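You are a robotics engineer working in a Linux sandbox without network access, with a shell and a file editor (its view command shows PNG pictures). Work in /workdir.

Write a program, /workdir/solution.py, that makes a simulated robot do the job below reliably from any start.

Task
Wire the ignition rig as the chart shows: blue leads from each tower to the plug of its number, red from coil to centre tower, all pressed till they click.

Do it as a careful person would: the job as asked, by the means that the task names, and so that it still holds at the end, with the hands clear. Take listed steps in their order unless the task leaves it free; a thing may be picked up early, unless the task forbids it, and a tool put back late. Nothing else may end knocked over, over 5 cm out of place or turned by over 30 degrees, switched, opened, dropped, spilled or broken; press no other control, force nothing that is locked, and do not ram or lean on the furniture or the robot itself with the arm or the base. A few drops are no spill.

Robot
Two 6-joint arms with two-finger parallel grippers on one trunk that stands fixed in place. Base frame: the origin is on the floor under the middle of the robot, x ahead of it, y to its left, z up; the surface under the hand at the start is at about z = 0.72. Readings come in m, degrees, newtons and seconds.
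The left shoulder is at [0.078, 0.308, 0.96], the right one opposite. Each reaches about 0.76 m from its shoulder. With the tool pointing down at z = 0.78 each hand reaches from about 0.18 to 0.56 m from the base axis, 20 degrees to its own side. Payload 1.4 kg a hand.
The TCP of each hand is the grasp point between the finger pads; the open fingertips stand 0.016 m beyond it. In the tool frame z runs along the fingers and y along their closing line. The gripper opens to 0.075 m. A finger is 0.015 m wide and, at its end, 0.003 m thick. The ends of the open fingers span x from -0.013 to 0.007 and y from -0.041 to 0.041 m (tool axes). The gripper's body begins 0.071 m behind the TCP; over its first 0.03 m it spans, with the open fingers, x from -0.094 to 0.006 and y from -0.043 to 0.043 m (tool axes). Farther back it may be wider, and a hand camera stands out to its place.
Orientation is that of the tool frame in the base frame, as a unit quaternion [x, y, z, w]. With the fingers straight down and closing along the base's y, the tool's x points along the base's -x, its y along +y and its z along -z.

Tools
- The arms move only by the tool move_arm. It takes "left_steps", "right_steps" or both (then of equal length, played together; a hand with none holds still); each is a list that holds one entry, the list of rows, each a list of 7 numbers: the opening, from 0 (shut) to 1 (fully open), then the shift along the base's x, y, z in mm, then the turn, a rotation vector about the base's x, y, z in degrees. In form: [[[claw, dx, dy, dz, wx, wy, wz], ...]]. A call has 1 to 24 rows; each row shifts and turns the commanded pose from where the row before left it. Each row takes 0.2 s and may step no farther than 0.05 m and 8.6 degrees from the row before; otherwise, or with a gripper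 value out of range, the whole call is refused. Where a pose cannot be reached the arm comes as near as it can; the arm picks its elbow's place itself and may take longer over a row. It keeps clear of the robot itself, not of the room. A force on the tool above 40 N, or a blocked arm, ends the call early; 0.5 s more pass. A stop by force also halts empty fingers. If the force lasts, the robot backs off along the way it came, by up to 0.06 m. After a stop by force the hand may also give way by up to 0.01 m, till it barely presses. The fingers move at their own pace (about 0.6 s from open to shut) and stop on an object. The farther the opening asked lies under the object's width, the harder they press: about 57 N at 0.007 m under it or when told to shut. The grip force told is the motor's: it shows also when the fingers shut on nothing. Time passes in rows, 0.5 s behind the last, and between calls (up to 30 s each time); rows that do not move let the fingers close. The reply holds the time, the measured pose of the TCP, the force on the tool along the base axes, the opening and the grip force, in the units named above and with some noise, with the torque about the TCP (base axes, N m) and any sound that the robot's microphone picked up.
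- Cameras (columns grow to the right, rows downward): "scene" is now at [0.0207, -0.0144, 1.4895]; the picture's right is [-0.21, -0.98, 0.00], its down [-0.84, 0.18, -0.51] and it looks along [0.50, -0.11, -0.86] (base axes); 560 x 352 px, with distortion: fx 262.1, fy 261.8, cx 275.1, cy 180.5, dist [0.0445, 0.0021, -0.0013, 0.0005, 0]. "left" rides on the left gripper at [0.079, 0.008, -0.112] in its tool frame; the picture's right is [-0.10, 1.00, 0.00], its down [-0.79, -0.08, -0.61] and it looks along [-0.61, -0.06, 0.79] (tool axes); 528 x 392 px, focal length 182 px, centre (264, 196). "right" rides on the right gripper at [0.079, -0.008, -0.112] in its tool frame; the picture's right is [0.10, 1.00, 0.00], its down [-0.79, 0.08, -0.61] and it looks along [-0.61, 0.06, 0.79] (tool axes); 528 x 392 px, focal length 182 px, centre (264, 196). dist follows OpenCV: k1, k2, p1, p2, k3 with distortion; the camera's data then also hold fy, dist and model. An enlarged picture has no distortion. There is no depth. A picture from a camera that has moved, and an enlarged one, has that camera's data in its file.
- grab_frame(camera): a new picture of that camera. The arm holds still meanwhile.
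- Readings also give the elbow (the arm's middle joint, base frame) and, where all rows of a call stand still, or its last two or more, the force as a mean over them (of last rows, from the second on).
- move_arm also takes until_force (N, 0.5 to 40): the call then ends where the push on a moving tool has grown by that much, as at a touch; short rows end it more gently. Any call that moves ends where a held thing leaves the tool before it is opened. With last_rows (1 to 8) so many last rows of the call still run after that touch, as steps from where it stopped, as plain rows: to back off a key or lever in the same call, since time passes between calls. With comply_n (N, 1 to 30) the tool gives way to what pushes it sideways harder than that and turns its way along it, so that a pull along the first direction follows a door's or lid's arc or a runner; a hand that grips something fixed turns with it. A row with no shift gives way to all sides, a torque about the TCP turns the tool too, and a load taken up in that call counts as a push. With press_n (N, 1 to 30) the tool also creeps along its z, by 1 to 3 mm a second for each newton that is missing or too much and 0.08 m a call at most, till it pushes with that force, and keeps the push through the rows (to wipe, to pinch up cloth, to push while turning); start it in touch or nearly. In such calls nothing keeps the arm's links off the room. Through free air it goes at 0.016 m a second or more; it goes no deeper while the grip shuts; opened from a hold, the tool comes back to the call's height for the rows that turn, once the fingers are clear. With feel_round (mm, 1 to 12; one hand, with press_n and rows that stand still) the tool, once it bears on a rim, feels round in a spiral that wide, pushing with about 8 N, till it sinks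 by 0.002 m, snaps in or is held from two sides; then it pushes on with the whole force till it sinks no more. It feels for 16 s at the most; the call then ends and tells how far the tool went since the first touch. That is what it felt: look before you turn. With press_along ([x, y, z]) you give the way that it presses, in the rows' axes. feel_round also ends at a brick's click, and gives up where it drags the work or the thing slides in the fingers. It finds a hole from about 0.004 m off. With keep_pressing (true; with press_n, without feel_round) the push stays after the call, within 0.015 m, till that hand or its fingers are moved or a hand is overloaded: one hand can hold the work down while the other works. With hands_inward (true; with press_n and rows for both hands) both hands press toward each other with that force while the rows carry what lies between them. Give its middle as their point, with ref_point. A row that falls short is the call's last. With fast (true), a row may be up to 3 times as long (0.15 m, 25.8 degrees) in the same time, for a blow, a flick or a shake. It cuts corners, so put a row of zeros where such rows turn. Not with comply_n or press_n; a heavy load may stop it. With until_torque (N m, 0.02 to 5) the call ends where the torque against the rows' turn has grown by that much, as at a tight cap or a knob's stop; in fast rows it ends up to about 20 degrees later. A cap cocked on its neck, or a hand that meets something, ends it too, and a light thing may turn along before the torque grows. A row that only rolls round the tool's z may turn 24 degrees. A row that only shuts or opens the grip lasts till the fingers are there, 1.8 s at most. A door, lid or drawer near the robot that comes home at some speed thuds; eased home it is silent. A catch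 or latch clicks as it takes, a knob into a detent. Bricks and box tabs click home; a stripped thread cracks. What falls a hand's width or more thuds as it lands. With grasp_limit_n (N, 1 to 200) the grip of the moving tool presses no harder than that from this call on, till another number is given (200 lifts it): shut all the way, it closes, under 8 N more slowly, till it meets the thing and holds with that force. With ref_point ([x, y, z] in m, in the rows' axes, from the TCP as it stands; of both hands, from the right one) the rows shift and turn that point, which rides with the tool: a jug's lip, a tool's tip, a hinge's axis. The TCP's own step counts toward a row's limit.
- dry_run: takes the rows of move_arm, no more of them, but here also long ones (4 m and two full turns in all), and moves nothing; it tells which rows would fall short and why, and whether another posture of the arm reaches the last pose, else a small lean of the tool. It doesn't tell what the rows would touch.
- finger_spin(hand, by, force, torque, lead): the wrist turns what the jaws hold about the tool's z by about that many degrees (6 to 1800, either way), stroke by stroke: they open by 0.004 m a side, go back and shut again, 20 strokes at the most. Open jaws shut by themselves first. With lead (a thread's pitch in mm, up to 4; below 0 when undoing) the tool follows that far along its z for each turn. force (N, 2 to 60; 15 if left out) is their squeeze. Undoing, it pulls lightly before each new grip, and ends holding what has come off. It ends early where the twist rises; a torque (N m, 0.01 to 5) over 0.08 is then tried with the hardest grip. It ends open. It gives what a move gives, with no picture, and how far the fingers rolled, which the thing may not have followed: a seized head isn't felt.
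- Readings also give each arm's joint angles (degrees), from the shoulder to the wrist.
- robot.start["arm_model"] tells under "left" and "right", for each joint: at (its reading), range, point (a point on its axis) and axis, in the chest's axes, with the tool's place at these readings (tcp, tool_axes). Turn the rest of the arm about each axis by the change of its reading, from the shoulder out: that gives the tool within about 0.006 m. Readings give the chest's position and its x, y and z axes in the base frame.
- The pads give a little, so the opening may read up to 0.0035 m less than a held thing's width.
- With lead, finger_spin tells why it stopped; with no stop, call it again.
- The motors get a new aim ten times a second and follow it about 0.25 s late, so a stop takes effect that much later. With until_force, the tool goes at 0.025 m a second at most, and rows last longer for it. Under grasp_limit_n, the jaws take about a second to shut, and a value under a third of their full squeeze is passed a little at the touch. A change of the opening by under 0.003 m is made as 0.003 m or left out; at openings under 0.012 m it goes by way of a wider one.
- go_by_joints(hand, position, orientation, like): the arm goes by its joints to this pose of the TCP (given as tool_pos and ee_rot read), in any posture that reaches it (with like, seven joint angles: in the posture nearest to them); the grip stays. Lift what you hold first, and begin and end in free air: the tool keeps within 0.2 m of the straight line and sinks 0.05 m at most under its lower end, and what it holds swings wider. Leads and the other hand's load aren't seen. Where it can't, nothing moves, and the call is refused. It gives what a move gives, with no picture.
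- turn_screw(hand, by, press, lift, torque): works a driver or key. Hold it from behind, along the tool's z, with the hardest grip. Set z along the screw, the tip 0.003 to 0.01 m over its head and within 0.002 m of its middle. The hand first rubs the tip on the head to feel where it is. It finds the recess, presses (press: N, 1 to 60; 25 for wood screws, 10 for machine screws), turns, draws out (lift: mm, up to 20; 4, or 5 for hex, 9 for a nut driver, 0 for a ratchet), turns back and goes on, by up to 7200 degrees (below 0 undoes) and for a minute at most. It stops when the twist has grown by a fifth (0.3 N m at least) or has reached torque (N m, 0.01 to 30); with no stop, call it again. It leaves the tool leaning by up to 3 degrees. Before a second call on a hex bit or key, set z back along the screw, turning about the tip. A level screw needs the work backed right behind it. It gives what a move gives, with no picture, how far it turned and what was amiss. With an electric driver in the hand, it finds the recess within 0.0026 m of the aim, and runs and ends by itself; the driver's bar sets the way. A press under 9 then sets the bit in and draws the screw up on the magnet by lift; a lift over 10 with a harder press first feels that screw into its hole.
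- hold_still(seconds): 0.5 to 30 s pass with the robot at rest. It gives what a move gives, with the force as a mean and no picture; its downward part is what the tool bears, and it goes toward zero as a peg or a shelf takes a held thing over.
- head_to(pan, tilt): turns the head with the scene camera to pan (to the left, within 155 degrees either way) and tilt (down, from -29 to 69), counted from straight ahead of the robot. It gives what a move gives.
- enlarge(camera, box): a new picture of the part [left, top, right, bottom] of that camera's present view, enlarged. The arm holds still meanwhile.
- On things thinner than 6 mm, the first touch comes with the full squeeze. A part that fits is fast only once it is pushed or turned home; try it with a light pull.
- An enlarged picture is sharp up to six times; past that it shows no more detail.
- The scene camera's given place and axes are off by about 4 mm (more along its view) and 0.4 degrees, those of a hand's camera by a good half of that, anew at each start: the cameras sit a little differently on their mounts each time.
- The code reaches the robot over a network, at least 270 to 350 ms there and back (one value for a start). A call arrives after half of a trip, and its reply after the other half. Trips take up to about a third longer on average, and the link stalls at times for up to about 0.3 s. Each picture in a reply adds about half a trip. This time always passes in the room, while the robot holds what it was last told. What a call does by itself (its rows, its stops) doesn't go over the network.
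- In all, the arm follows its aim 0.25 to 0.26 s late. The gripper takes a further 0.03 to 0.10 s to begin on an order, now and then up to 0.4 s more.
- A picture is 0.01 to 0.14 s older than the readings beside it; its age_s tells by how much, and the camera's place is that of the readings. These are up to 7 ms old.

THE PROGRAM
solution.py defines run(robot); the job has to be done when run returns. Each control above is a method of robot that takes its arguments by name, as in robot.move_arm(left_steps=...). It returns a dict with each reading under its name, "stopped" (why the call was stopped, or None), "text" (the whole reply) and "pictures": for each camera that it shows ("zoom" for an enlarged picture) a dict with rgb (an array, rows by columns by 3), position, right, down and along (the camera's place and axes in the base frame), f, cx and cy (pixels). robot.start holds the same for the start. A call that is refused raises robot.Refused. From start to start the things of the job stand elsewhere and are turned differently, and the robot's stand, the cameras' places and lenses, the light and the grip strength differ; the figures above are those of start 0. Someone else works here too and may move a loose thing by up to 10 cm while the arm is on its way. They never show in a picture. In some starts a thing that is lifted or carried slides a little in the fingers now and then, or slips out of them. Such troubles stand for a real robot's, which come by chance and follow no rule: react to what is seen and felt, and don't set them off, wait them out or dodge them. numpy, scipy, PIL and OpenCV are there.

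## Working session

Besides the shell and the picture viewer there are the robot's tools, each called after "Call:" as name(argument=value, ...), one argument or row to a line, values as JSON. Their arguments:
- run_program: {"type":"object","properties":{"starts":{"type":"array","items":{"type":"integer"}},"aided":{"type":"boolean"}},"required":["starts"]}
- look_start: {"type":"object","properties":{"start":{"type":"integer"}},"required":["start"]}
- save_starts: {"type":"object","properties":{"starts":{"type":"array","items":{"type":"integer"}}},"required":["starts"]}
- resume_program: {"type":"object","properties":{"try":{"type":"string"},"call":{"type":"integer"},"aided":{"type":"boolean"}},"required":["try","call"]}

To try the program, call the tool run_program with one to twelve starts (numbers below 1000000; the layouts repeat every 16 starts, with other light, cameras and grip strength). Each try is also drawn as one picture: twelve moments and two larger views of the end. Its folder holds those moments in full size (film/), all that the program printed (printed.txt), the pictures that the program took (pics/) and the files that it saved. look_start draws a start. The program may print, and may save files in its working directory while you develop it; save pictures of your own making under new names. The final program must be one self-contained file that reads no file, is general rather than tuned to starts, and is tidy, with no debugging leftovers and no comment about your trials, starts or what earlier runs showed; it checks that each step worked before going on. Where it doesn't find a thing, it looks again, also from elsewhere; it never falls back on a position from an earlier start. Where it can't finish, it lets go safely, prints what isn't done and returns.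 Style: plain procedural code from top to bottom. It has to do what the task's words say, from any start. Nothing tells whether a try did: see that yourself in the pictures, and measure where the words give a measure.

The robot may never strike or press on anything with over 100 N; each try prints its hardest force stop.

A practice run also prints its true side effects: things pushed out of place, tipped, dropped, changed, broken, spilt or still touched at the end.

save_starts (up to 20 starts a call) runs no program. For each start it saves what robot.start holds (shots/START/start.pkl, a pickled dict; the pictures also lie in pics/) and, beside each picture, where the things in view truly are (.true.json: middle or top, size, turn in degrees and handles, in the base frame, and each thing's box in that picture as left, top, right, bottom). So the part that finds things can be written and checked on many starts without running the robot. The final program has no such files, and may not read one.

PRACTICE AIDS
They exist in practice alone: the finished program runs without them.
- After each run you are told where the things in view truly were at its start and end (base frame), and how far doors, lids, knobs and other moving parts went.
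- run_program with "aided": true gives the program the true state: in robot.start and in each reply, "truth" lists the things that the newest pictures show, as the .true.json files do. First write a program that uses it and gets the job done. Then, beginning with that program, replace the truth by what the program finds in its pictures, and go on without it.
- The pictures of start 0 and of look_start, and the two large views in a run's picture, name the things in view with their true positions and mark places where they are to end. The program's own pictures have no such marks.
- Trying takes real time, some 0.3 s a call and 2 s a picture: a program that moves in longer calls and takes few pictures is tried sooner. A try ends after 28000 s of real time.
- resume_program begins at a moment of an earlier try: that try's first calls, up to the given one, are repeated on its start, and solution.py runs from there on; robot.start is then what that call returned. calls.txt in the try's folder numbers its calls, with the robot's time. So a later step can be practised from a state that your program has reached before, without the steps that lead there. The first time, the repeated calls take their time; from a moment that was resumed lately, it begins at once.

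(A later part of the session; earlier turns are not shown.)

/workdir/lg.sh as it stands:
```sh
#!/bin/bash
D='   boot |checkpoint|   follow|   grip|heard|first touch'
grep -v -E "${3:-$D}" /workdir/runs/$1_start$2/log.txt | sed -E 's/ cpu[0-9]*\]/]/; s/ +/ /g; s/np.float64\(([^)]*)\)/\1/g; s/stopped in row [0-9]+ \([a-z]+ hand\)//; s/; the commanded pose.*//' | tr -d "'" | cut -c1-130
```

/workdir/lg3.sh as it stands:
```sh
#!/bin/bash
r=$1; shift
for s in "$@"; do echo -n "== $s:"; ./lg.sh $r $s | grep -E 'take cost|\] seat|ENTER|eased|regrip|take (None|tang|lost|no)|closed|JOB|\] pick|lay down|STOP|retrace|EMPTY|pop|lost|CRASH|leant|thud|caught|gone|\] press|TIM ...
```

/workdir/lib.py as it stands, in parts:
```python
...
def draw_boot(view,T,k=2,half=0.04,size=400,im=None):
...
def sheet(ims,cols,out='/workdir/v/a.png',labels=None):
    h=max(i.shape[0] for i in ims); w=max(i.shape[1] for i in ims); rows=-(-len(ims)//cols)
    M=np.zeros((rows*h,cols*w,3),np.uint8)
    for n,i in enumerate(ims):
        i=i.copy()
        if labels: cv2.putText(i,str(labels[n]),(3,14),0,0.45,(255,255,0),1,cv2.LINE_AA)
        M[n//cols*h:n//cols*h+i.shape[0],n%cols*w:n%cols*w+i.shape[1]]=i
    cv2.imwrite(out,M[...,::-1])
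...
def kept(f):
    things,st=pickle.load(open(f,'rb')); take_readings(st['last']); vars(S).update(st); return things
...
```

Call:
run_program(
  starts=[16,17,18,20,21,22,23,24,25,26,29,30],
)

```text
start 16: the program ran to its end; ended at 852 s after 451 calls; force stops 2, the hardest at 43 N; side effects: none; picture: runs/035_start16/film.png
truly, at the start (base frame, m): blue ignition lead middle [0.459, 0.083, 0.751]; black boot middle [0.393, 0.079, 0.731], turned -73.0 degrees; black boot middle [0.549, 0.088, 0.727], turned -96.0 degrees; blue ignition lead middle [0.484, 0.154, 0.73]; black boot middle [0.384, 0.166, 0.728], turned 104.0 degrees; black boot middle [0.573, 0.143, 0.728], turned 17.0 degrees; blue ignition lead middle [0.533, 0.12, 0.747]; black boot middle [0.404, 0.13, 0.738], turned -51.0 degrees; black boot middle [0.674, 0.146, 0.73], turned 87.0 degrees; blue ignition lead middle [0.564, -0.359, 0.736]; black boot middle [0.403, -0.362, 0.728], turned -56.0 degrees; black boot middle [0.687, -0.31, 0.728], turned 87.0 degrees; blue ignition lead middle [0.527, -0.369, 0.736]; black boot middle [0.468, -0.448, 0.729], turned -61.0 degrees; black boot middle [0.587, -0.297, 0.729], turned 138.0 degrees; blue ignition lead middle [0.534, -0.38, 0.732]
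truly, at the end (base frame, m): blue ignition lead middle [0.457, 0.091, 0.741]; black boot middle [0.392, 0.082, 0.727], turned 126.0 degrees; black boot middle [0.549, 0.089, 0.728], turned -99.0 degrees; blue ignition lead middle [0.523, -0.171, 0.815]; black boot middle [0.468, -0.155, 0.828], turned -109.0 degrees; black boot middle [0.507, -0.251, 0.792], turned -80.0 degrees; blue ignition lead middle [0.53, 0.123, 0.747]; black boot middle [0.402, 0.144, 0.735], turned -56.0 degrees; black boot middle [0.674, 0.13, 0.731], turned 97.0 degrees; blue ignition lead middle [0.564, -0.359, 0.736]; black boot middle [0.403, -0.362, 0.728], turned -56.0 degrees; black boot middle [0.687, -0.31, 0.728], turned 87.0 degrees; blue ignition lead middle [0.527, -0.369, 0.736]; black boot middle [0.468, -0.448, 0.729], turned -61.0 degrees; black boot middle [0.587, -0.297, 0.729], turned 138.0 degrees; blue ignition lead middle [0.534, -0.38, 0.732]
plugged 2 time 852 calls 451

start 17: the program ran to its end; ended at 854 s after 431 calls; force stops 0; side effects: blue lead is still touched; picture: runs/035_start17/film.png
truly, at the start (base frame, m): blue ignition lead middle [0.426, 0.066, 0.738]; black boot middle [0.273, 0.055, 0.746], turned -90.0 degrees; black boot middle [0.579, 0.055, 0.746], turned 90.0 degrees; blue ignition lead middle [0.515, 0.145, 0.74]; black boot middle [0.364, 0.112, 0.728], turned -160.0 degrees; black boot middle [0.633, 0.112, 0.728], turned 65.0 degrees; blue ignition lead middle [0.483, 0.061, 0.731]; black boot middle [0.387, 0.044, 0.729], turned -121.0 degrees; black boot middle [0.53, 0.014, 0.73], turned 45.0 degrees; blue ignition lead middle [0.496, -0.284, 0.725]; black boot middle [0.353, -0.352, 0.728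], turned 9.0 degrees; black boot middle [0.601, -0.253, 0.728], turned -84.0 degrees; blue ignition lead middle [0.427, -0.456, 0.734]; black boot middle [0.309, -0.43, 0.728], turned -61.0 degrees; black boot middle [0.503, -0.376, 0.727], turned -62.0 degrees; blue ignition lead middle [0.395, -0.35, 0.729]
truly, at the end (base frame, m): blue ignition lead middle [0.482, -0.061, 1.158]; black boot middle [0.527, -0.005, 1.031], turned -161.0 degrees; black boot middle [0.407, -0.164, 1.193], turned -40.0 degrees; blue ignition lead middle [0.514, 0.145, 0.739]; black boot middle [0.363, 0.113, 0.729], turned -158.0 degrees; black boot middle [0.633, 0.112, 0.728], turned 80.0 degrees; blue ignition lead middle [0.473, 0.057, 0.732]; black boot middle [0.369, 0.045, 0.752], turned -16.0 degrees; black boot middle [0.529, 0.012, 0.73], turned 51.0 degrees; blue ignition lead middle [0.395, 0.118, 0.733]; black boot middle [0.552, 0.109, 0.73], turned -81.0 degrees; black boot middle [0.285, 0.117, 0.74], turned -100.0 degrees; blue ignition lead middle [0.354, 0.122, 0.734]; black boot middle [0.398, 0.038, 0.733], turned -152.0 degrees; black boot middle [0.429, 0.165, 0.731], turned 133.0 degrees; blue ignition lead middle [0.502, -0.213, 0.85]
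plugged 2 time 854 calls 431

start 18: the program ran to its end; ended at 850 s after 438 calls; force stops 2, the hardest at 41 N; side effects: none; picture: runs/035_start18/film.png
truly, at the start (base frame, m): blue ignition lead middle [0.44, 0.124, 0.744]; black boot middle [0.4, 0.114, 0.728], turned -177.0 degrees; black boot middle [0.554, 0.135, 0.728], turned -127.0 degrees; blue ignition lead middle [0.586, 0.158, 0.744]; black boot middle [0.423, 0.156, 0.74], turned -79.0 degrees; black boot middle [0.714, 0.188, 0.729], turned 78.0 degrees; blue ignition lead middle [0.505, 0.244, 0.726]; black boot middle [0.399, 0.197, 0.728], turned 132.0 degrees; black boot middle [0.65, 0.249, 0.728], turned -87.0 degrees; blue ignition lead middle [0.497, -0.323, 0.74]; black boot middle [0.402, -0.3, 0.728], turned 23.0 degrees; black boot middle [0.553, -0.288, 0.727], turned -62.0 degrees; blue ignition lead middle [0.399, -0.328, 0.74]; black boot middle [0.342, -0.38, 0.728], turned 135.0 degrees; black boot middle [0.536, -0.32, 0.728], turned 149.0 degrees; blue ignition lead middle [0.391, -0.339, 0.727]
truly, at the end (base frame, m): blue ignition lead middle [0.44, 0.124, 0.744]; black boot middle [0.4, 0.114, 0.728], turned -177.0 degrees; black boot middle [0.554, 0.135, 0.728], turned -127.0 degrees; blue ignition lead middle [0.586, 0.158, 0.744]; black boot middle [0.423, 0.156, 0.74], turned -79.0 degrees; black boot middle [0.714, 0.188, 0.729], turned 78.0 degrees; blue ignition lead middle [0.505, 0.244, 0.726]; black boot middle [0.399, 0.197, 0.728], turned 132.0 degrees; black boot middle [0.65, 0.249, 0.728], turned -87.0 degrees; blue ignition lead middle [0.49, -0.188, 0.801]; black boot middle [0.466, -0.109, 0.829], turned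 -142.0 degrees; black boot middle [0.507, -0.203, 0.797], turned -92.0 degrees; blue ignition lead middle [0.466, -0.291, 0.733]; black boot middle [0.51, -0.328, 0.737], turned -143.0 degrees; black boot middle [0.529, -0.235, 0.736], turned 141.0 degrees; blue ignition lead middle [0.528, -0.324, 0.731]
plugged 2 time 850 calls 438

start 20: the program ran to its end; ended at 858 s after 429 calls; force stops 0; side effects: blue lead is still touched; picture: runs/035_start20/film.png
truly, at the start (base frame, m): blue ignition lead middle [0.286, 0.362, 0.736]; black boot middle [0.238, 0.328, 0.728], turned 99.0 degrees; black boot middle [0.324, 0.452, 0.728], turned -143.0 degrees; blue ignition lead middle [0.456, 0.395, 0.752]; black boot middle [0.347, 0.394, 0.728], turned 42.0 degrees; black boot middle [0.442, 0.382, 0.732], turned 32.0 degrees; blue ignition lead middle [0.256, 0.479, 0.727]; black boot middle [0.19, 0.334, 0.73], turned -44.0 degrees; black boot middle [0.316, 0.621, 0.735], turned -23.0 degrees; blue ignition lead middle [0.613, 0.167, 0.725]; black boot middle [0.53, 0.028, 0.729], turned 121.0 degrees; black boot middle [0.65, 0.277, 0.728], turned -23.0 degrees; blue ignition lead middle [0.581, 0.093, 0.726]; black boot middle [0.551, -0.015, 0.728], turned -169.0 degrees; black boot middle [0.617, 0.225, 0.729], turned -120.0 degrees; blue ignition lead middle [0.675, 0.017, 0.718]
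truly, at the end (base frame, m): blue ignition lead middle [0.464, 0.108, 1.184]; black boot middle [0.505, 0.104, 1.126], turned -61.0 degrees; black boot middle [0.374, 0.091, 1.193], turned -69.0 degrees; blue ignition lead middle [0.547, 0.213, 0.809]; black boot middle [0.538, 0.179, 0.792], turned -59.0 degrees; black boot middle [0.442, 0.219, 0.828], turned -79.0 degrees; blue ignition lead middle [0.256, 0.479, 0.727]; black boot middle [0.19, 0.334, 0.73], turned -44.0 degrees; black boot middle [0.316, 0.621, 0.735], turned -23.0 degrees; blue ignition lead middle [0.613, 0.167, 0.725]; black boot middle [0.53, 0.028, 0.729], turned 121.0 degrees; black boot middle [0.65, 0.277, 0.728], turned -23.0 degrees; blue ignition lead middle [0.581, 0.093, 0.726]; black boot middle [0.551, -0.015, 0.728], turned -169.0 degrees; black boot middle [0.617, 0.225, 0.729], turned -120.0 degrees; blue ignition lead middle [0.675, 0.017, 0.718]
plugged 2 time 858 calls 429

start 21: the program ran to its end; ended at 852 s after 343 calls; force stops 0; side effects: blue lead b is still touched; picture: runs/035_start21/film.png
truly, at the start (base frame, m): blue ignition lead middle [0.487, 0.116, 0.731]; black boot middle [0.4, 0.11, 0.731], turned -59.0 degrees; black boot middle [0.563, 0.138, 0.727], turned -66.0 degrees; blue ignition lead middle [0.442, 0.215, 0.738]; black boot middle [0.399, 0.155, 0.728], turned 167.0 degrees; black boot middle [0.55, 0.188, 0.728], turned 103.0 degrees; blue ignition lead middle [0.552, 0.24, 0.724]; black boot middle [0.384, 0.237, 0.728], turned -38.0 degrees; black boot middle [0.686, 0.276, 0.727], turned -101.0 degrees; blue ignition lead middle [0.601, -0.274, 0.725]; black boot middle [0.592, -0.146, 0.728],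 turned -18.0 degrees; black boot middle [0.612, -0.396, 0.728], turned 173.0 degrees; blue ignition lead middle [0.485, -0.301, 0.731]; black boot middle [0.39, -0.261, 0.73], turned 135.0 degrees; black boot middle [0.632, -0.307, 0.746], turned 92.0 degrees; blue ignition lead middle [0.454, -0.296, 0.731]
truly, at the end (base frame, m): blue ignition lead middle [0.48, 0.107, 0.731]; black boot middle [0.392, 0.098, 0.727], turned -148.0 degrees; black boot middle [0.561, 0.138, 0.728], turned -85.0 degrees; blue ignition lead middle [0.442, 0.215, 0.734]; black boot middle [0.398, 0.153, 0.728], turned 164.0 degrees; black boot middle [0.549, 0.188, 0.728], turned 99.0 degrees; blue ignition lead middle [0.552, 0.24, 0.724]; black boot middle [0.384, 0.237, 0.728], turned -38.0 degrees; black boot middle [0.686, 0.276, 0.727], turned -101.0 degrees; blue ignition lead middle [0.601, -0.274, 0.725]; black boot middle [0.592, -0.146, 0.728], turned -17.0 degrees; black boot middle [0.612, -0.396, 0.728], turned 173.0 degrees; blue ignition lead middle [0.507, 0.213, 0.743]; black boot middle [0.61, 0.25, 0.734], turned 41.0 degrees; black boot middle [0.396, 0.127, 0.738], turned -16.0 degrees; blue ignition lead middle [0.438, -0.084, 1.148]
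plugged 0 time 851 calls 343

start 22: the program ran to its end; ended at 855 s after 414 calls; force stops 0; side effects: blue lead b is still touched; picture: runs/035_start22/film.png
truly, at the start (base frame, m): blue ignition lead middle [0.558, 0.054, 0.73]; black boot middle [0.455, 0.026, 0.728], turned 131.0 degrees; black boot middle [0.602, 0.051, 0.728], turned 89.0 degrees; blue ignition lead middle [0.64, 0.103, 0.739]; black boot middle [0.486, 0.076, 0.732], turned -65.0 degrees; black boot middle [0.758, 0.175, 0.73], turned 123.0 degrees; blue ignition lead middle [0.585, 0.104, 0.735]; black boot middle [0.451, 0.101, 0.728], turned 90.0 degrees; black boot middle [0.728, 0.09, 0.729], turned 14.0 degrees; blue ignition lead middle [0.539, -0.439, 0.742]; black boot middle [0.484, -0.443, 0.727], turned -142.0 degrees; black boot middle [0.604, -0.384, 0.727], turned -38.0 degrees; blue ignition lead middle [0.626, -0.376, 0.739]; black boot middle [0.466, -0.393, 0.728], turned -28.0 degrees; black boot middle [0.734, -0.384, 0.728], turned 56.0 degrees; blue ignition lead middle [0.649, -0.441, 0.732]
truly, at the end (base frame, m): blue ignition lead middle [0.558, 0.054, 0.73]; black boot middle [0.455, 0.026, 0.728], turned 131.0 degrees; black boot middle [0.602, 0.051, 0.728], turned 89.0 degrees; blue ignition lead middle [0.64, 0.103, 0.739]; black boot middle [0.486, 0.076, 0.732], turned -65.0 degrees; blue ignition lead middle [0.585, 0.104, 0.735]; black boot middle [0.451, 0.101, 0.728], turned 90.0 degrees; blue ignition lead middle [0.441, -0.22, 0.896]; black boot middle [0.472, -0.296, 0.792], turned 23.0 degrees; black boot middle [0.38, -0.177, 1.013], turned 9.0 degrees; blue ignition lead middle [0.543, -0.245, 0.848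]; black boot middle [0.517, -0.2, 0.828], turned -64.0 degrees; black boot middle [0.553, -0.296, 0.792], turned -28.0 degrees; blue ignition lead middle [0.649, -0.441, 0.732]; black boot middle [0.578, -0.41, 0.728], turned 11.0 degrees; black boot middle [0.727, -0.477, 0.728], turned -138.0 degrees
plugged 3 time 854 calls 414

start 23: the program ran to its end; ended at 850 s after 375 calls; force stops 0; side effects: blue lead b is still touched; picture: runs/035_start23/film.png
truly, at the start (base frame, m): blue ignition lead middle [0.576, 0.05, 0.737]; black boot middle [0.46, 0.062, 0.728], turned 83.0 degrees; black boot middle [0.615, 0.093, 0.727], turned -31.0 degrees; blue ignition lead middle [0.625, 0.091, 0.736]; black boot middle [0.462, 0.102, 0.728], turned -63.0 degrees; black boot middle [0.736, 0.104, 0.73], turned 161.0 degrees; blue ignition lead middle [0.614, 0.15, 0.744]; black boot middle [0.453, 0.158, 0.74], turned -82.0 degrees; black boot middle [0.724, 0.173, 0.73], turned 100.0 degrees; blue ignition lead middle [0.56, -0.311, 0.725]; black boot middle [0.441, -0.352, 0.728], turned 100.0 degrees; black boot middle [0.702, -0.269, 0.728], turned -129.0 degrees; blue ignition lead middle [0.441, -0.382, 0.748]; black boot middle [0.293, -0.322, 0.72], turned 121.0 degrees; black boot middle [0.549, -0.442, 0.737], turned 114.0 degrees; blue ignition lead middle [0.616, -0.386, 0.736]
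truly, at the end (base frame, m): blue ignition lead middle [0.576, 0.049, 0.737]; black boot middle [0.46, 0.062, 0.729], turned 82.0 degrees; black boot middle [0.615, 0.092, 0.728], turned -51.0 degrees; blue ignition lead middle [0.625, 0.09, 0.735]; black boot middle [0.463, 0.101, 0.728], turned -65.0 degrees; black boot middle [0.736, 0.104, 0.73], turned 161.0 degrees; blue ignition lead middle [0.614, 0.15, 0.744]; black boot middle [0.453, 0.158, 0.74], turned -82.0 degrees; black boot middle [0.724, 0.174, 0.73], turned 100.0 degrees; blue ignition lead middle [0.476, -0.1, 0.889]; black boot middle [0.385, -0.006, 0.96], turned 153.0 degrees; blue ignition lead middle [0.565, 0.1, 0.747]; black boot middle [0.422, 0.127, 0.738], turned -100.0 degrees; black boot middle [0.675, 0.128, 0.75], turned -144.0 degrees; blue ignition lead middle [0.616, -0.386, 0.736]; black boot middle [0.461, -0.387, 0.727], turned -79.0 degrees
plugged 1 time 850 calls 375

start 24: the program ran to its end; ended at 853 s after 400 calls; force stops 0; side effects: blue lead a is still touched; blue lead b is still touched; blue lead is still touched; picture: runs/035_start24/film.png
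truly, at the start (base frame, m): blue ignition lead middle [0.477, 0.15, 0.736]; black boot middle [0.399, 0.115, 0.728], turned 168.0 degrees; black boot middle [0.557, 0.152, 0.728], turned 57.0 degrees; blue ignition lead middle [0.573, 0.189, 0.736]; black boot middle [0.413, 0.162, 0.728], turned 11.0 degrees; black boot middle [0.686, 0.164, 0.728], turned -145.0 degrees; blue ignition lead middle [0.535, 0.196, 0.738]; black boot middle [0.396, 0.157, 0.736], turned 4.0 degrees; black boot middle [0.663, 0.24, 0.73], turned 116.0 degrees; blue ignition lead middle [0.541, -0.295, 0.75]; black boot middle [0.454, -0.351, 0.728], turned -16.0 degrees; black boot middle [0.556, -0.273, 0.727], turned 12.0 degrees; blue ignition lead middle [0.554, -0.308, 0.736]; black boot middle [0.439, -0.302, 0.731], turned 114.0 degrees; black boot middle [0.695, -0.321, 0.735], turned 38.0 degrees; blue ignition lead middle [0.495, -0.38, 0.723]
truly, at the end (base frame, m): blue ignition lead middle [0.477, 0.15, 0.736]; black boot middle [0.399, 0.115, 0.728], turned 168.0 degrees; blue ignition lead middle [0.573, 0.189, 0.736]; black boot middle [0.413, 0.162, 0.728], turned 11.0 degrees; black boot middle [0.686, 0.164, 0.728], turned -145.0 degrees; blue ignition lead middle [0.535, 0.196, 0.738]; black boot middle [0.396, 0.157, 0.736], turned 4.0 degrees; black boot middle [0.663, 0.24, 0.73], turned 116.0 degrees; blue ignition lead middle [0.494, -0.159, 0.788]; black boot middle [0.505, -0.197, 0.792], turned -41.0 degrees; black boot middle [0.466, -0.108, 0.828], turned -137.0 degrees; blue ignition lead middle [0.411, -0.196, 0.807]; black boot middle [0.397, -0.273, 0.827], turned -113.0 degrees; black boot middle [0.388, -0.11, 0.828], turned 172.0 degrees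; blue ignition lead middle [0.496, -0.381, 0.723]; black boot middle [0.395, -0.392, 0.728], turned 98.0 degrees
plugged 2 time 852 calls 400

start 25: the program ran to its end; ended at 852 s after 461 calls; force stops 0; side effects: blue lead b is still touched; blue lead is still touched; picture: runs/035_start25/film.png
truly, at the start (base frame, m): blue ignition lead middle [0.554, 0.066, 0.746]; black boot middle [0.548, 0.212, 0.736], turned -166.0 degrees; black boot middle [0.587, 0.04, 0.733], turned -79.0 degrees; blue ignition lead middle [0.574, 0.177, 0.733]; black boot middle [0.414, 0.201, 0.727], turned -69.0 degrees; black boot middle [0.689, 0.203, 0.728], turned 109.0 degrees; blue ignition lead middle [0.488, 0.25, 0.727]; black boot middle [0.383, 0.286, 0.728], turned 121.0 degrees; black boot middle [0.561, 0.276, 0.728], turned 44.0 degrees; blue ignition lead middle [0.509, -0.249, 0.754]; black boot middle [0.398, -0.249, 0.728], turned 51.0 degrees; black boot middle [0.553, -0.234, 0.728], turned -123.0 degrees; blue ignition lead middle [0.469, -0.254, 0.735]; black boot middle [0.388, -0.293, 0.728], turned 133.0 degrees; black boot middle [0.595, -0.194, 0.728], turned 153.0 degrees; blue ignition lead middle [0.591, -0.265, 0.736]
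truly, at the end (base frame, m): blue ignition lead middle [0.554, 0.066, 0.746]; black boot middle [0.548, 0.212, 0.736], turned -166.0 degrees; black boot middle [0.587, 0.04, 0.733], turned -79.0 degrees; blue ignition lead middle [0.574, 0.177, 0.733]; black boot middle [0.414, 0.201, 0.727], turned -69.0 degrees; black boot middle [0.689, 0.203, 0.728], turned 109.0 degrees; blue ignition lead middle [0.488, 0.25, 0.727]; black boot middle [0.383, 0.286, 0.728], turned 121.0 degrees; black boot middle [0.561, 0.276, 0.728], turned 44.0 degrees; blue ignition lead middle [0.504, -0.219, 0.744]; black boot middle [0.397, -0.194, 0.736], turned -78.0 degrees; black boot middle [0.531, -0.19, 0.737], turned -69.0 degrees; blue ignition lead middle [0.516, -0.107, 0.813]; black boot middle [0.506, -0.155, 0.793], turned -120.0 degrees; black boot middle [0.468, -0.056, 0.828], turned -116.0 degrees; blue ignition lead middle [0.429, -0.121, 0.866]
plugged 2 time 851 calls 461

start 26: the program ran to its end; ended at 851 s after 414 calls; force stops 0; side effects: blue lead b is still touched; picture: runs/035_start26/film.png
truly, at the start (base frame, m): blue ignition lead middle [0.32, -0.003, 0.752]; black boot middle [0.249, -0.127, 0.735], turned -156.0 degrees; black boot middle [0.381, 0.104, 0.728], turned -37.0 degrees; blue ignition lead middle [0.505, 0.118, 0.738]; black boot middle [0.358, 0.11, 0.728], turned -155.0 degrees; black boot middle [0.629, 0.096, 0.728], turned -149.0 degrees; blue ignition lead middle [0.457, -0.029, 0.754]; black boot middle [0.37, 0.051, 0.735], turned -142.0 degrees; black boot middle [0.566, -0.105, 0.728], turned -133.0 degrees; blue ignition lead middle [0.535, -0.311, 0.741]; black boot middle [0.493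, -0.417, 0.728], turned 149.0 degrees; black boot middle [0.586, -0.18, 0.729], turned 103.0 degrees; blue ignition lead middle [0.492, -0.342, 0.743]; black boot middle [0.373, -0.406, 0.736], turned -104.0 degrees; black boot middle [0.606, -0.252, 0.728], turned -106.0 degrees; blue ignition lead middle [0.499, -0.355, 0.743]
truly, at the end (base frame, m): blue ignition lead middle [0.378, 0.106, 0.744]; black boot middle [0.465, 0.194, 0.732], turned 158.0 degrees; black boot middle [0.377, 0.007, 0.789], turned -139.0 degrees; blue ignition lead middle [0.488, -0.207, 0.817]; black boot middle [0.418, -0.152, 0.828], turned -84.0 degrees; black boot middle [0.457, -0.254, 0.792], turned -108.0 degrees; blue ignition lead middle [0.387, 0.058, 0.74]; black boot middle [0.278, 0.027, 0.745], turned 110.0 degrees; black boot middle [0.511, 0.032, 0.736], turned 89.0 degrees; blue ignition lead middle [0.395, -0.26, 0.835]; black boot middle [0.381, -0.254, 0.792], turned -110.0 degrees; black boot middle [0.337, -0.162, 0.843], turned 160.0 degrees; blue ignition lead middle [0.492, -0.342, 0.744]; black boot middle [0.373, -0.406, 0.736], turned -103.0 degrees; black boot middle [0.606, -0.252, 0.728], turned -103.0 degrees; blue ignition lead middle [0.499, -0.355, 0.743]
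plugged 3 time 850 calls 414

start 29: the program ran to its end; ended at 850 s after 453 calls; force stops 0; side effects: blue lead b is still touched; blue lead is still touched; picture: runs/035_start29/film.png
truly, at the start (base frame, m): blue ignition lead middle [0.27, 0.013, 0.739]; black boot middle [0.284, -0.043, 0.727], turned 162.0 degrees; black boot middle [0.377, 0.111, 0.738], turned 150.0 degrees; blue ignition lead middle [0.507, 0.117, 0.731]; black boot middle [0.403, 0.059, 0.728], turned -175.0 degrees; black boot middle [0.562, 0.138, 0.729], turned 51.0 degrees; blue ignition lead middle [0.578, 0.131, 0.737]; black boot middle [0.413, 0.141, 0.728], turned 125.0 degrees; black boot middle [0.69, 0.146, 0.728], turned -44.0 degrees; blue ignition lead middle [0.493, -0.317, 0.726]; black boot middle [0.433, -0.385, 0.728], turned 97.0 degrees; black boot middle [0.578, -0.37, 0.728], turned -128.0 degrees; blue ignition lead middle [0.355, -0.248, 0.763]; black boot middle [0.279, -0.129, 0.74], turned 29.0 degrees; black boot middle [0.348, -0.366, 0.736], turned -29.0 degrees; blue ignition lead middle [0.419, -0.407, 0.725]
truly, at the end (base frame, m): blue ignition lead middle [0.27, 0.013, 0.739]; black boot middle [0.284, -0.043, 0.727], turned 162.0 degrees; black boot middle [0.377, 0.111, 0.738], turned 150.0 degrees; blue ignition lead middle [0.507, 0.117, 0.731]; black boot middle [0.403, 0.059, 0.728], turned -175.0 degrees; black boot middle [0.562, 0.138, 0.729], turned 51.0 degrees; blue ignition lead middle [0.578, 0.131, 0.737]; black boot middle [0.413, 0.141, 0.728], turned 125.0 degrees; black boot middle [0.69, 0.146, 0.728], turned -44.0 degrees; blue ignition lead middle [0.543, -0.214, 0.815]; black boot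 middle [0.468, -0.153, 0.828], turned -89.0 degrees; black boot middle [0.505, -0.256, 0.792], turned -133.0 degrees; blue ignition lead middle [0.438, -0.167, 0.904]; black boot middle [0.422, -0.246, 0.799], turned 28.0 degrees; black boot middle [0.474, -0.091, 0.922], turned 144.0 degrees; blue ignition lead middle [0.421, -0.399, 0.725]
plugged 2 time 850 calls 453

start 30: the program ran to its end; ended at 853 s after 440 calls; force stops 0; side effects: blue lead b is still touched; picture: runs/035_start30/film.png
truly, at the start (base frame, m): blue ignition lead middle [0.46, 0.132, 0.726]; black boot middle [0.364, 0.116, 0.728], turned 126.0 degrees; black boot middle [0.514, 0.146, 0.728], turned -14.0 degrees; blue ignition lead middle [0.505, 0.169, 0.74]; black boot middle [0.459, 0.083, 0.734], turned 168.0 degrees; black boot middle [0.562, 0.099, 0.745], turned 41.0 degrees; blue ignition lead middle [0.593, 0.04, 0.731]; black boot middle [0.548, 0.044, 0.729], turned -109.0 degrees; black boot middle [0.578, -0.05, 0.728], turned 131.0 degrees; blue ignition lead middle [0.386, -0.396, 0.724]; black boot middle [0.52, -0.406, 0.728], turned -131.0 degrees; black boot middle [0.297, -0.342, 0.741], turned 34.0 degrees; blue ignition lead middle [0.567, -0.273, 0.749]; black boot middle [0.495, -0.25, 0.73], turned -91.0 degrees; black boot middle [0.657, -0.393, 0.729], turned -53.0 degrees; blue ignition lead middle [0.506, -0.285, 0.737]
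truly, at the end (base frame, m): blue ignition lead middle [0.459, 0.132, 0.727]; black boot middle [0.363, 0.117, 0.73], turned 120.0 degrees; black boot middle [0.514, 0.146, 0.729], turned 27.0 degrees; blue ignition lead middle [0.506, 0.169, 0.739]; black boot middle [0.459, 0.083, 0.734], turned 168.0 degrees; black boot middle [0.562, 0.099, 0.745], turned 41.0 degrees; blue ignition lead middle [0.502, -0.087, 0.846]; black boot middle [0.454, -0.197, 0.797], turned -41.0 degrees; black boot middle [0.422, -0.006, 0.887], turned 67.0 degrees; blue ignition lead middle [0.386, -0.396, 0.724]; black boot middle [0.52, -0.406, 0.728], turned -131.0 degrees; black boot middle [0.297, -0.342, 0.741], turned 34.0 degrees; blue ignition lead middle [0.436, 0.166, 0.757]; black boot middle [0.421, 0.171, 0.74], turned -95.0 degrees; black boot middle [0.358, 0.161, 0.735], turned -44.0 degrees; blue ignition lead middle [0.506, -0.285, 0.737]
plugged 0 time 852 calls 440
```

```bash
cd /workdir; for s in 16 17 18 20 21 22 23 24 25 26 29 30; do echo "== $s"; ./lg.sh 035 $s 'zzz' | awk '/\] regrip /{p=1} p{print} /regripped|checkpoint/{p=0}' | grep -v -E 'checkpoint|follow' | sed -E 's/^\[([0-9]+) ([0-9]+)s\]/\1/' | tr '\n' ';' | sed 's/;\([0-9]* regrip \)/\n\1/g'; echo; done
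```

```text
== 16

== 17
260 regrip left True cost 1.7 [177. -1. 28.] [40. 10.] [-1. 0. -0.2];279 closed 0.006;282 turned None 0.006 [ 1. -2. 3.];288 tail False [-6.1 0.5 -5.7];294 closed 0.0104;299 grip left [0.58 0.76] [-1.3 -1.2 -3.2] [0. 0. 1.];299 regripped [ 40. -11. -4.] 0.0104;
== 18
257 regrip right True cost 1.1 [100. 15. 12.] [10. 20.] [-0.5 0.6 -0.6];276 closed 0.0059;278 turned None 0.0059 [-1. 6. 0.];285 tail True [-0.1 -1.7 -3.4];291 closed 0.0099;295 grip right [0.48 0.5 ] [ 1.5 0. -2. ] [ 1. -2. 1.];295 regripped [ -1. -28. -0.] 0.0099;
== 20
190 regrip left True cost 2.0 [-157. 5. -20.] [ 0. 20.] [-0.9 -0.4 -0.2];204 closed 0.0062;207 turned None 0.006 [ -4. -12. 0.];211 tail True [ -3.4 -9.5 -29.3];216 closed 0.0;228 tail True [ -9.4 -9.6 -24.6];234 closed 0.0;250 tail False [-1.2 -2.5 4.3];256 closed 0.0;
== 21

== 22
163 regrip right True cost 1.2 [117. -10. -10.] [10. 20.] [-0.9 0.4 -0.2];180 closed 0.006;182 turned None 0.006 [-2. 8. 1.];191 tail False [-3.7 -1.6 -5. ];197 closed 0.0108;201 grip right [0.53 0.46] [-2.5 -1.1 -0.8] [-1. 1. 2.];201 regripped [ 10. -32. -5.] 0.0108
383 regrip left True cost 1.1 [-85. -24. 22.] [-40. 20.] [-0.9 -0.4 -0.2];383 way 70 0.0;404 closed 0.006;406 turned None 0.006 [4. 0. 2.];413 tail True [-2.7 1.7 -0.1];414 TIME;
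== 23
332 regrip right True cost 2.0 [-180. 4. -2.] [30. 20.] [-0.9 0.4 0.3];347 closed 0.0059;350 turned None 0.0059 [ 2. -1. -5.];366 tail False [ -2.6 -10.9 -2.4];372 closed 0.0105;375 TIME;
== 24
147 regrip right True cost 1.0 [99. 12. 13.] [10. 20.] [-0.7 -0.3 -0.6];166 closed 0.0061;168 turned None 0.0061 [0. 2. 3.];174 tail True [-2.8 -4.7 -0.4];178 closed 0.0106;183 grip right [0.54 0.51] [-0.9 1.2 -3.4] [0. 3. 1.];183 regripped [-0. -4. -1.] 0.0106
275 regrip left False cost 2.2 [-123. 5. -17.] [-20. 20.] [-0.9 -0.4 0.3];294 closed 0.0062;296 turned None 0.0061 [-3. -5. 0.];301 tail True [-4.9 4.3 -0.9];307 closed 0.0125;312 grip left [0.68 0.75] [-0.6 -0.1 -1. ] [-3. 1. -3.];312 regripped [-16. -21. 6.] 0.0122;
== 25
180 regrip right True cost 1.2 [100. 11. 17.] [10. 20.] [-0.7 -0.3 -0.6];195 closed 0.0061;197 turned None 0.0061 [ 5. 1. -2.];203 tail True [ 0.9 -3.9 -3.1];209 closed 0.0103;213 grip right [0.7] [ 1.9 0.9 -1.9] [1. 2. 1.];213 regripped [ -1. -22. -1.] 0.0103
329 regrip left False cost 2.9 [-177. -2. -21.] [-20. 20.] [-0.9 -0.4 0.3];352 closed 0.0061;355 turned None 0.0061 [-2. -6. 0.];362 tail True [-7.6 3.8 -2.6];365 closed 0.011;370 grip left [0.73 0.8 ] [-0.6 -1.5 -1.7] [ 0. 1. -1.];370 regripped [-20. -22. 4.] 0.011;
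== 26
179 regrip left True cost 2.0 [180. -0. 3.] [50. 10.] [-1. 0. 0.3];202 closed 0.0056;204 turned None 0.0056 [ 4. -2. 2.];207 tail True [-2. 7.1 -2.7];209 STOP : the held thing left the tool;209 closed 0.0101;214 grip left [0.65 0.54] [-0.6 0.6 -6.4] [-32. -14. 8.];214 regripped [71. 9. 11.] 0.0101;
== 29
178 regrip right True cost 0.8 [ 80. -14. -18.] [10. 20.] [-0.9 0.4 -0.2];192 closed 0.006;194 turned None 0.006 [-0. 1. 4.];201 tail True [ 1.1 3.2 -6. ];205 closed 0.0113;210 grip right [0.59 0.52] [ 0.2 0.9 -0.5] [ 2. -0. 2.];210 regripped [ 17. -19. -5.] 0.0113
341 regrip left False cost 2.6 [-174. -1. -21.] [-30. 10.] [-0.9 -0.4 0.3];361 closed 0.006;364 turned None 0.006 [-2. -7. -1.];371 tail True [ 0.5 -7. -11.2];375 closed 0.0106;380 grip left [0.56 0.69] [-1.2 4.6 4.2] [ 2. 6. -2.];380 regripped [-42. -16. 3.] 0.0103;
== 30
261 regrip left True cost 1.2 [115. -2. -4.] [30. 20.] [-0.9 0.4 0.3];282 closed 0.0157;284 turned None 0.0156 [-5. -2. -4.];291 tail True [5.6 3.7 8.4];292 closed 0.01;297 grip left [0.69 0.65] [1.7 0.3 3.9] [-6. 7. -4.];297 regripped [ 39. -19. -14.] 0.0088;
```

```bash
cd /workdir && ./lg3.sh 035 16 17 18 20 21 22 23 24 25 26 29 30; grep -h "hand over" runs/035_start*/log.txt | sed -E 's/^\[[^]]*\]//' | tr -s ' '
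```

```text
== 16: @49 JOB1 @67 pick (L) t4.7g t1.0  OK t5.6 t3.5  OK @155 LT1 -10,-20 4.1 l78 ETeF p2.1 @197 RP1 -10,-20 0.9 l-41 ETeF p0.5 @233 STOP  43 N p0.2 p0.1 @270 STOP  41 N FAILTF u u u t3.8  OK @342 RP1 -10,10 4.2 l-9 ETeF p0.3 @378 LT1 -10,10 1.1 l43 ETeF ETeF p1.5 TIME
== 17: @53 JOB1 @73 pick (R) lay @116 pick (R) @126 take tangled lay @154 pick (L) t0.4  OK t-0.1  OK @221 RP1 -20,-20 4.7 l19 ETeF p0.4 @260 regrip L T 1.7 [177 -1 28.] [40 10.] [-1 0 -0.2] closed 0.006  @299 regripped [ 40 -11 -4.] 0.0104 @300 LT1 -10,-20 1.0 l40 EF FAILTF @363 LT1 20,-20 4.8 l44 ETeF p1.1 @402 JOB2 @423 pick (L) TIME
== 18: @53 JOB1 @72 pick (R) @82 take tangled lay lay @113 pick (R) t2.9g t1.4  OK t1.0  OK @189 LT1 -50,50 5.6 l-48 ETeF p0.6 @257 regrip R T 1.1 [100 15 12.] [10 20.] [-0.5 0.6 -0.6] closed 0.0059  @295 regripped [ -1 -28 -0.] 0.0099 @296 RP1 -50,50 0.9 l-1 EF FAILTF @310 RP1 -50,20 4.1 l1 ETeF p0.2 @342 STOP  41 N p0.2 @359 STOP  41 N p0.1 @390 JOB2 @414 pick (R) @415 STOP  touch retrace 37 111 retrace 2 111 take lost TIME
== 20: @49 JOB1 @68 pick (L) t4.8 t0.3  OK t2.8g t0.2  OK @155 RT1 90,0 5.9 l-49 ETeF p2.4 @190 regrip L T 2.0 [-157 5 -20.] [ 0 20.] [-0.9 -0.4 -0.2] closed 0.0062 closed 0.0 closed 0.0 closed 0.0 u u u tinf t1.1  OK @329 RT1 30,20 5.4 l-80 ETeF p2.9 @366 LP1 30,20 1.3 l-8 ETeT @395 JOB2 @417 pick (L) t2.3 TIME
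== 21: @54 JOB1 @76 pick (R) @87 take tangled lay @117 pick (L) t2.1  OK tinf t7.5 tinf t7.6 t8.2 tinf t8.2 closed 0.0 retrace 340 342 tinf @256 take no grip lay @284 pick (L) t4.8g tinf t2.9  OK TIME
== 22: @48 JOB1 @72 pick (R) t0.1  OK t2.6g t1.4  OK @143 LT1 30,50 6.8 l38 ETeT @163 regrip R T 1.2 [117 -10 -10.] [10 20.] [-0.9 0.4 -0.2] closed 0.006  @201 regripped [ 10 -32 -5.] 0.0108 @202 RP1 30,50 1.3 l10 ETeF p0.3 @244 JOB2 @265 pick (R) t1.1  OK tinf t3.7  OK @347 RP2 -140,110 7.1 l28 ETeF p0.6 @382 LT2 -140,110 6.2 l-80 @383 regrip L T 1.1 [-85 -24 22.] [-40 20.] [-0.9 -0.4 -0.2] closed 0.006 TIME
== 23: @53 JOB1 @71 pick (R) t3.1  OK t8.5 t8.6 t8.3 t9.4 t8.9 t9.3 t8.6 closed 0.0 retrace 424 431 t8.7 closed 0.0067 retrace 485 494 @223 take no grip lay @250 pick (R) t0.3  OK t0.1 closed 0.01 OK @313 LT1 40,50 5.7 l38 ETeT @332 regrip R T 2.0 [-180 4 -2.] [30 20.] [-0.9 0.4 0.3] closed 0.0059  TIME
== 24: @50 JOB1 @71 pick (R) t1.0  OK t1.8  OK @129 LT1 -50,50 5.0 l-18 ETeT @147 regrip R T 1.0 [99 12 13.] [10 20.] [-0.7 -0.3 -0.6] closed 0.0061  @183 regripped [-0 -4 -1.] 0.0106 @184 RP1 -50,50 2.1 l-0 ETeT @210 JOB2 @232 pick (R) t0.9  OK @275 regrip L F 2.2 [-123 5 -17.] [-20 20.] [-0.9 -0.4 0.3] closed 0.0062 closed 0.0125 @312 regripped [-16 -21 6.] 0.0122 t8.1 tinf t10.0 t12.2g t6.9  OK @388 LT2 -100,-60 1.7 l-16 ET TIME
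== 25: @45 JOB1 @67 pick (R) t0.6  OK t0.9  OK @142 LT1 -30,-30 4.7 l-23 ETeF p0.6 @180 regrip R T 1.2 [100 11 17.] [10 20.] [-0.7 -0.3 -0.6] closed 0.0061  @213 regripped [ -1 -22 -1.] 0.0103 @214 RP1 -30,-30 0.5 l-1 ETeF p0.2 @271 JOB2 @293 pick (R) t-0.1  OK @329 regrip L F 2.9 [-177 -2 -21.] [-20 20.] [-0.9 -0.4 0.3] closed 0.0061  @370 regripped [-20 -22 4.] 0.011 t3.8g tinf tinf t4.0  OK @433 RP2 -20,0 6.0 l-79 ETeF p2.5 TIME
== 26: @52 JOB1 @73 pick (L) t1.7  OK t-0.0  OK @142 RP1 -20,-20 5.5 l-54 ETeF p0.9 @179 regrip L T 2.0 [180 -0 3.] [50 10.] [-1 0 0.3] closed 0.0056 @209 STOP : the held thing L the tool  @214 regripped [71 9 11.] 0.0101 @215 LT1 10,-20 4.0 l71 ETeT @241 JOB2 @261 pick (L) @271 take tangled lay @297 pick (R) t3.9  OK t3.2  OK @371 RP2 -110,-20 4.6 l-58 ETeF p0.9 @405 LT2 -110,-20 3.1 l-49 TIME
== 29: @48 JOB1 @70 pick (R) t1.8  OK t1.1  OK @141 LT1 10,-40 5.3 l39 ETeF p2.0 @178 regrip R T 0.8 [ 80 -14 -18.] [10 20.] [-0.9 0.4 -0.2] closed 0.006  @210 regripped [ 17 -19 -5.] 0.0113 @211 RP1 10,-40 0.9 l17 ETeF p0.6 @255 JOB2 @280 pick None @305 pick (R) t0.0  OK @341 regrip L F 2.6 [-174 -1 -21.] [-30 10.] [-0.9 -0.4 0.3] closed 0.006  @380 regripped [-42 -16 3.] 0.0103 t1.0  OK @411 RP2 -140,130 2.5 l37 ETeF ETeF p0.9 TIME
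== 30: @50 JOB1 @70 pick (R) t1.0  @103 STOP : the arm was blocked retrace 387 432 OK @112 take tangled lay @139 pick (L) t3.6g t108.2 t3.0  OK t1.3  OK @226 RP1 -20,-20 5.9 l-58 ETeF p0.9 @261 regrip L T 1.2 [115 -2 -4.] [30 20.] [-0.9 0.4 0.3] closed 0.0157 closed 0.01 @297 regripped [ 39 -19 -14.] 0.0088 @298 LT1 -20,-20 0.9 l39 ETeF ETeF p0.7 p0.3 top gone [-0.01] FAILTF u u u t0.4  OK @416 RP1 -50,50 8.0 l20 ETeF p0.3 TIME
 hand over True cost 0.1 [ 0.05 -0.05 0.04] [ 0.03 -0.04 0.07] -0.0
 hand over True cost 0.3 [-0.18 -0.06 -0.02] [-0.04 0. 0.09] -0.03
 hand over True cost 0.3 [-0.05 -0.08 0.11] [-0.01 0.06 0.08] -0.01
 hand over True cost 0.2 [-0.13 -0.07 0.05] [-0.03 0.01 0.09] -0.0
 hand over True cost 0.2 [-0.09 -0. 0.1 ] [-0.02 -0.05 0.09] -0.02
 hand over True cost 0.8 [-0.16 -0.08 0.07] [ 0.04 -0.05 0.08] 0.02
 hand over True cost 1.1 [-0.16 -0.03 -0.01] [ 0.07 -0.03 0.07] 0.01
 hand over True cost 0.2 [ 0.02 -0.12 -0.01] [ 0.05 -0.06 0.06] 0.0
 hand over True cost 2.1 [-0.12 -0.02 -0.04] [-0.02 0.01 0.1 ] 0.06
 hand over True cost 0.1 [0. 0.05 0.09] [0.06 0.01 0.07] -0.03
 hand over True cost 1.3 [ 0. -0.1 0.02] [ 0.05 -0.04 0.07] 0.05
 hand over True cost 0.2 [-0.07 -0.12 0.08] [ 0.03 -0.06 0.08] -0.01
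 hand over True cost 0.4 [-0.13 0. 0.12] [0.02 0.04 0.09] -0.01
 hand over True cost 0.2 [-0.04 0.03 0.09] [ 0.01 -0.07 0.07] -0.02
 hand over True cost 0.9 [-0.1 -0.05 0.11] [-0.03 0.02 0.1 ] 0.03
 hand over True cost 0.2 [-0.09 -0.07 0.13] [ 0.05 -0.05 0.08] -0.01
 hand over True cost 1.1 [-0.07 0.04 0.05] [-0.01 0.05 0.08] 0.04
 hand over True cost 0.2 [-0.07 0.03 0.04] [-0.01 -0.01 0.07] -0.01
 hand over True cost 2.0 [-0.16 -0. -0.01] [ 0.05 -0.02 0.08] 0.01
 hand over True cost 1.0 [ 0. -0.12 0.08] [-0.04 0.04 0.09] 0.0
```

```bash
cd /workdir && ./lg.sh 035 20 'zzz' | awk -F'[][ ]' '$2>=186 && $2<=260'; ls runs/035_start20 | grep keep | sed -n '1,200p' | awk -F_ '$2>=190 && $2<=256' | tr '\n' ' '; cat t39.py
```

```text
[186 419s] {heard: snap}
[186 419s] push 16 [ -2.8 -4.7 -12.7] [-1. -3. 14.]
[190 430s] checkpoint 
[190 430s] regrip left True cost 2.0 [-157. 5. -20.] [ 0. 20.] [-0.9 -0.4 -0.2]
[194 442s] follow [0.44 0.6 ] [0.8 1.2 1.8] [-4. -2. -1.]
[196 442s] follow [0.42 0.6 ] [ 0.9 0.3 -0. ] [0. 0. 0.]
[199 446s] follow [0.48 0.63] [ 0.2 2.5 -1.4] [1. 0. 1.]
[201 446s] follow [0.48 0.56] [ 0. 0. -0.1] [-0. -0. -0.]
[204 453s] closed 0.0062
[207 462s] turned None 0.006 [ -4. -12. 0.]
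[211 464s] follow [0.29 0.3 0.61] [-0.9 -0.5 1.1] [-3. -1. -4.]
[211 464s] tail True [ -3.4 -9.5 -29.3]
[216 472s] closed 0.0
[220 473s] follow [ 0.06 -0.09 0.39] [-5.8 4.5 -4.9] [ 2. -2. 2.]
[223 473s] follow [ 0.02 -0.1 0.39] [-11.1 2.5 1.2] [-3. -0. 2.]
[226 473s] follow [0.36 0.19 0.54] [-12.5 24.9 11. ] [7. 1. 0.]
[228 473s] follow [0.28 0.51] [ 2.1 -0.6 -1.3] [ 1. -2. -1.]
[228 473s] tail True [ -9.4 -9.6 -24.6]
[234 489s] closed 0.0
[238 490s] follow [ 0.08 -0.05 0.28] [-9.5 6. -6.6] [-0. -4. 19.]
[241 490s] follow [-0.04 0.18 0.55] [-14.8 13.3 7.3] [7. 2. 3.]
[244 490s] follow [-0.05 0.17 0.47] [-14.7 13.8 8.9] [8. 1. 3.]
[247 490s] follow [0.24 0.17 0.34] [-9.2 24.1 6.3] [8. 3. 3.]
[250 490s] follow [0.23 0.17 0.31] [-8.2 24.2 6.1] [7. 1. 5.]
[250 490s] tail False [-1.2 -2.5 4.3]
[256 509s] closed 0.0
keep_0194_hand.pkl keep_0196_hand.pkl keep_0199_hand.pkl keep_0201_hand.pkl keep_0211_hand.pkl keep_0220_hand.pkl keep_0223_hand.pkl keep_0226_hand.pkl keep_0228_hand.pkl keep_0238_hand.pkl keep_0241_hand.pkl keep_0244_hand.pkl keep_0247_hand.pkl keep_0250_hand.pkl from lib import *
ims=[];lab=[]
for a in sys.argv[1:]:
    r,s,n=a.split(':')
    f=glob.glob(f'runs/{r}_start{s}/keep_{int(n):04d}_*.pkl')[0]
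    V=kept(f)[0]
    for v in (V if isinstance(V,list) else [V]):
        ims.append((255*(cv2.resize(v.rgb,(480,356))/255.)**0.6).astype(np.uint8)); lab.append(a+v.camera)
sheet(ims,4,labels=lab)
```

```bash
cd /workdir && cat > t75.py <<'EOF'
# kept boot fits drawn
from lib import *
ims=[];lab=[]
for a in sys.argv[1:]:
    r,s,n=a.split(':')
    V,B=kept(glob.glob(f'runs/{r}_start{s}/keep_{int(n):04d}_hand.pkl')[0])
    for v in V: ims.append(draw_boot(v,B,half=0.05,size=300)); lab.append(a+v.camera[0])
sheet(ims,5,labels=lab)
EOF
python3 t75.py 035:20:201 035:20:211 035:20:228 035:17:288 035:23:366 035:26:207 035:26:214 035:29:371
```

```text
(no output)
```

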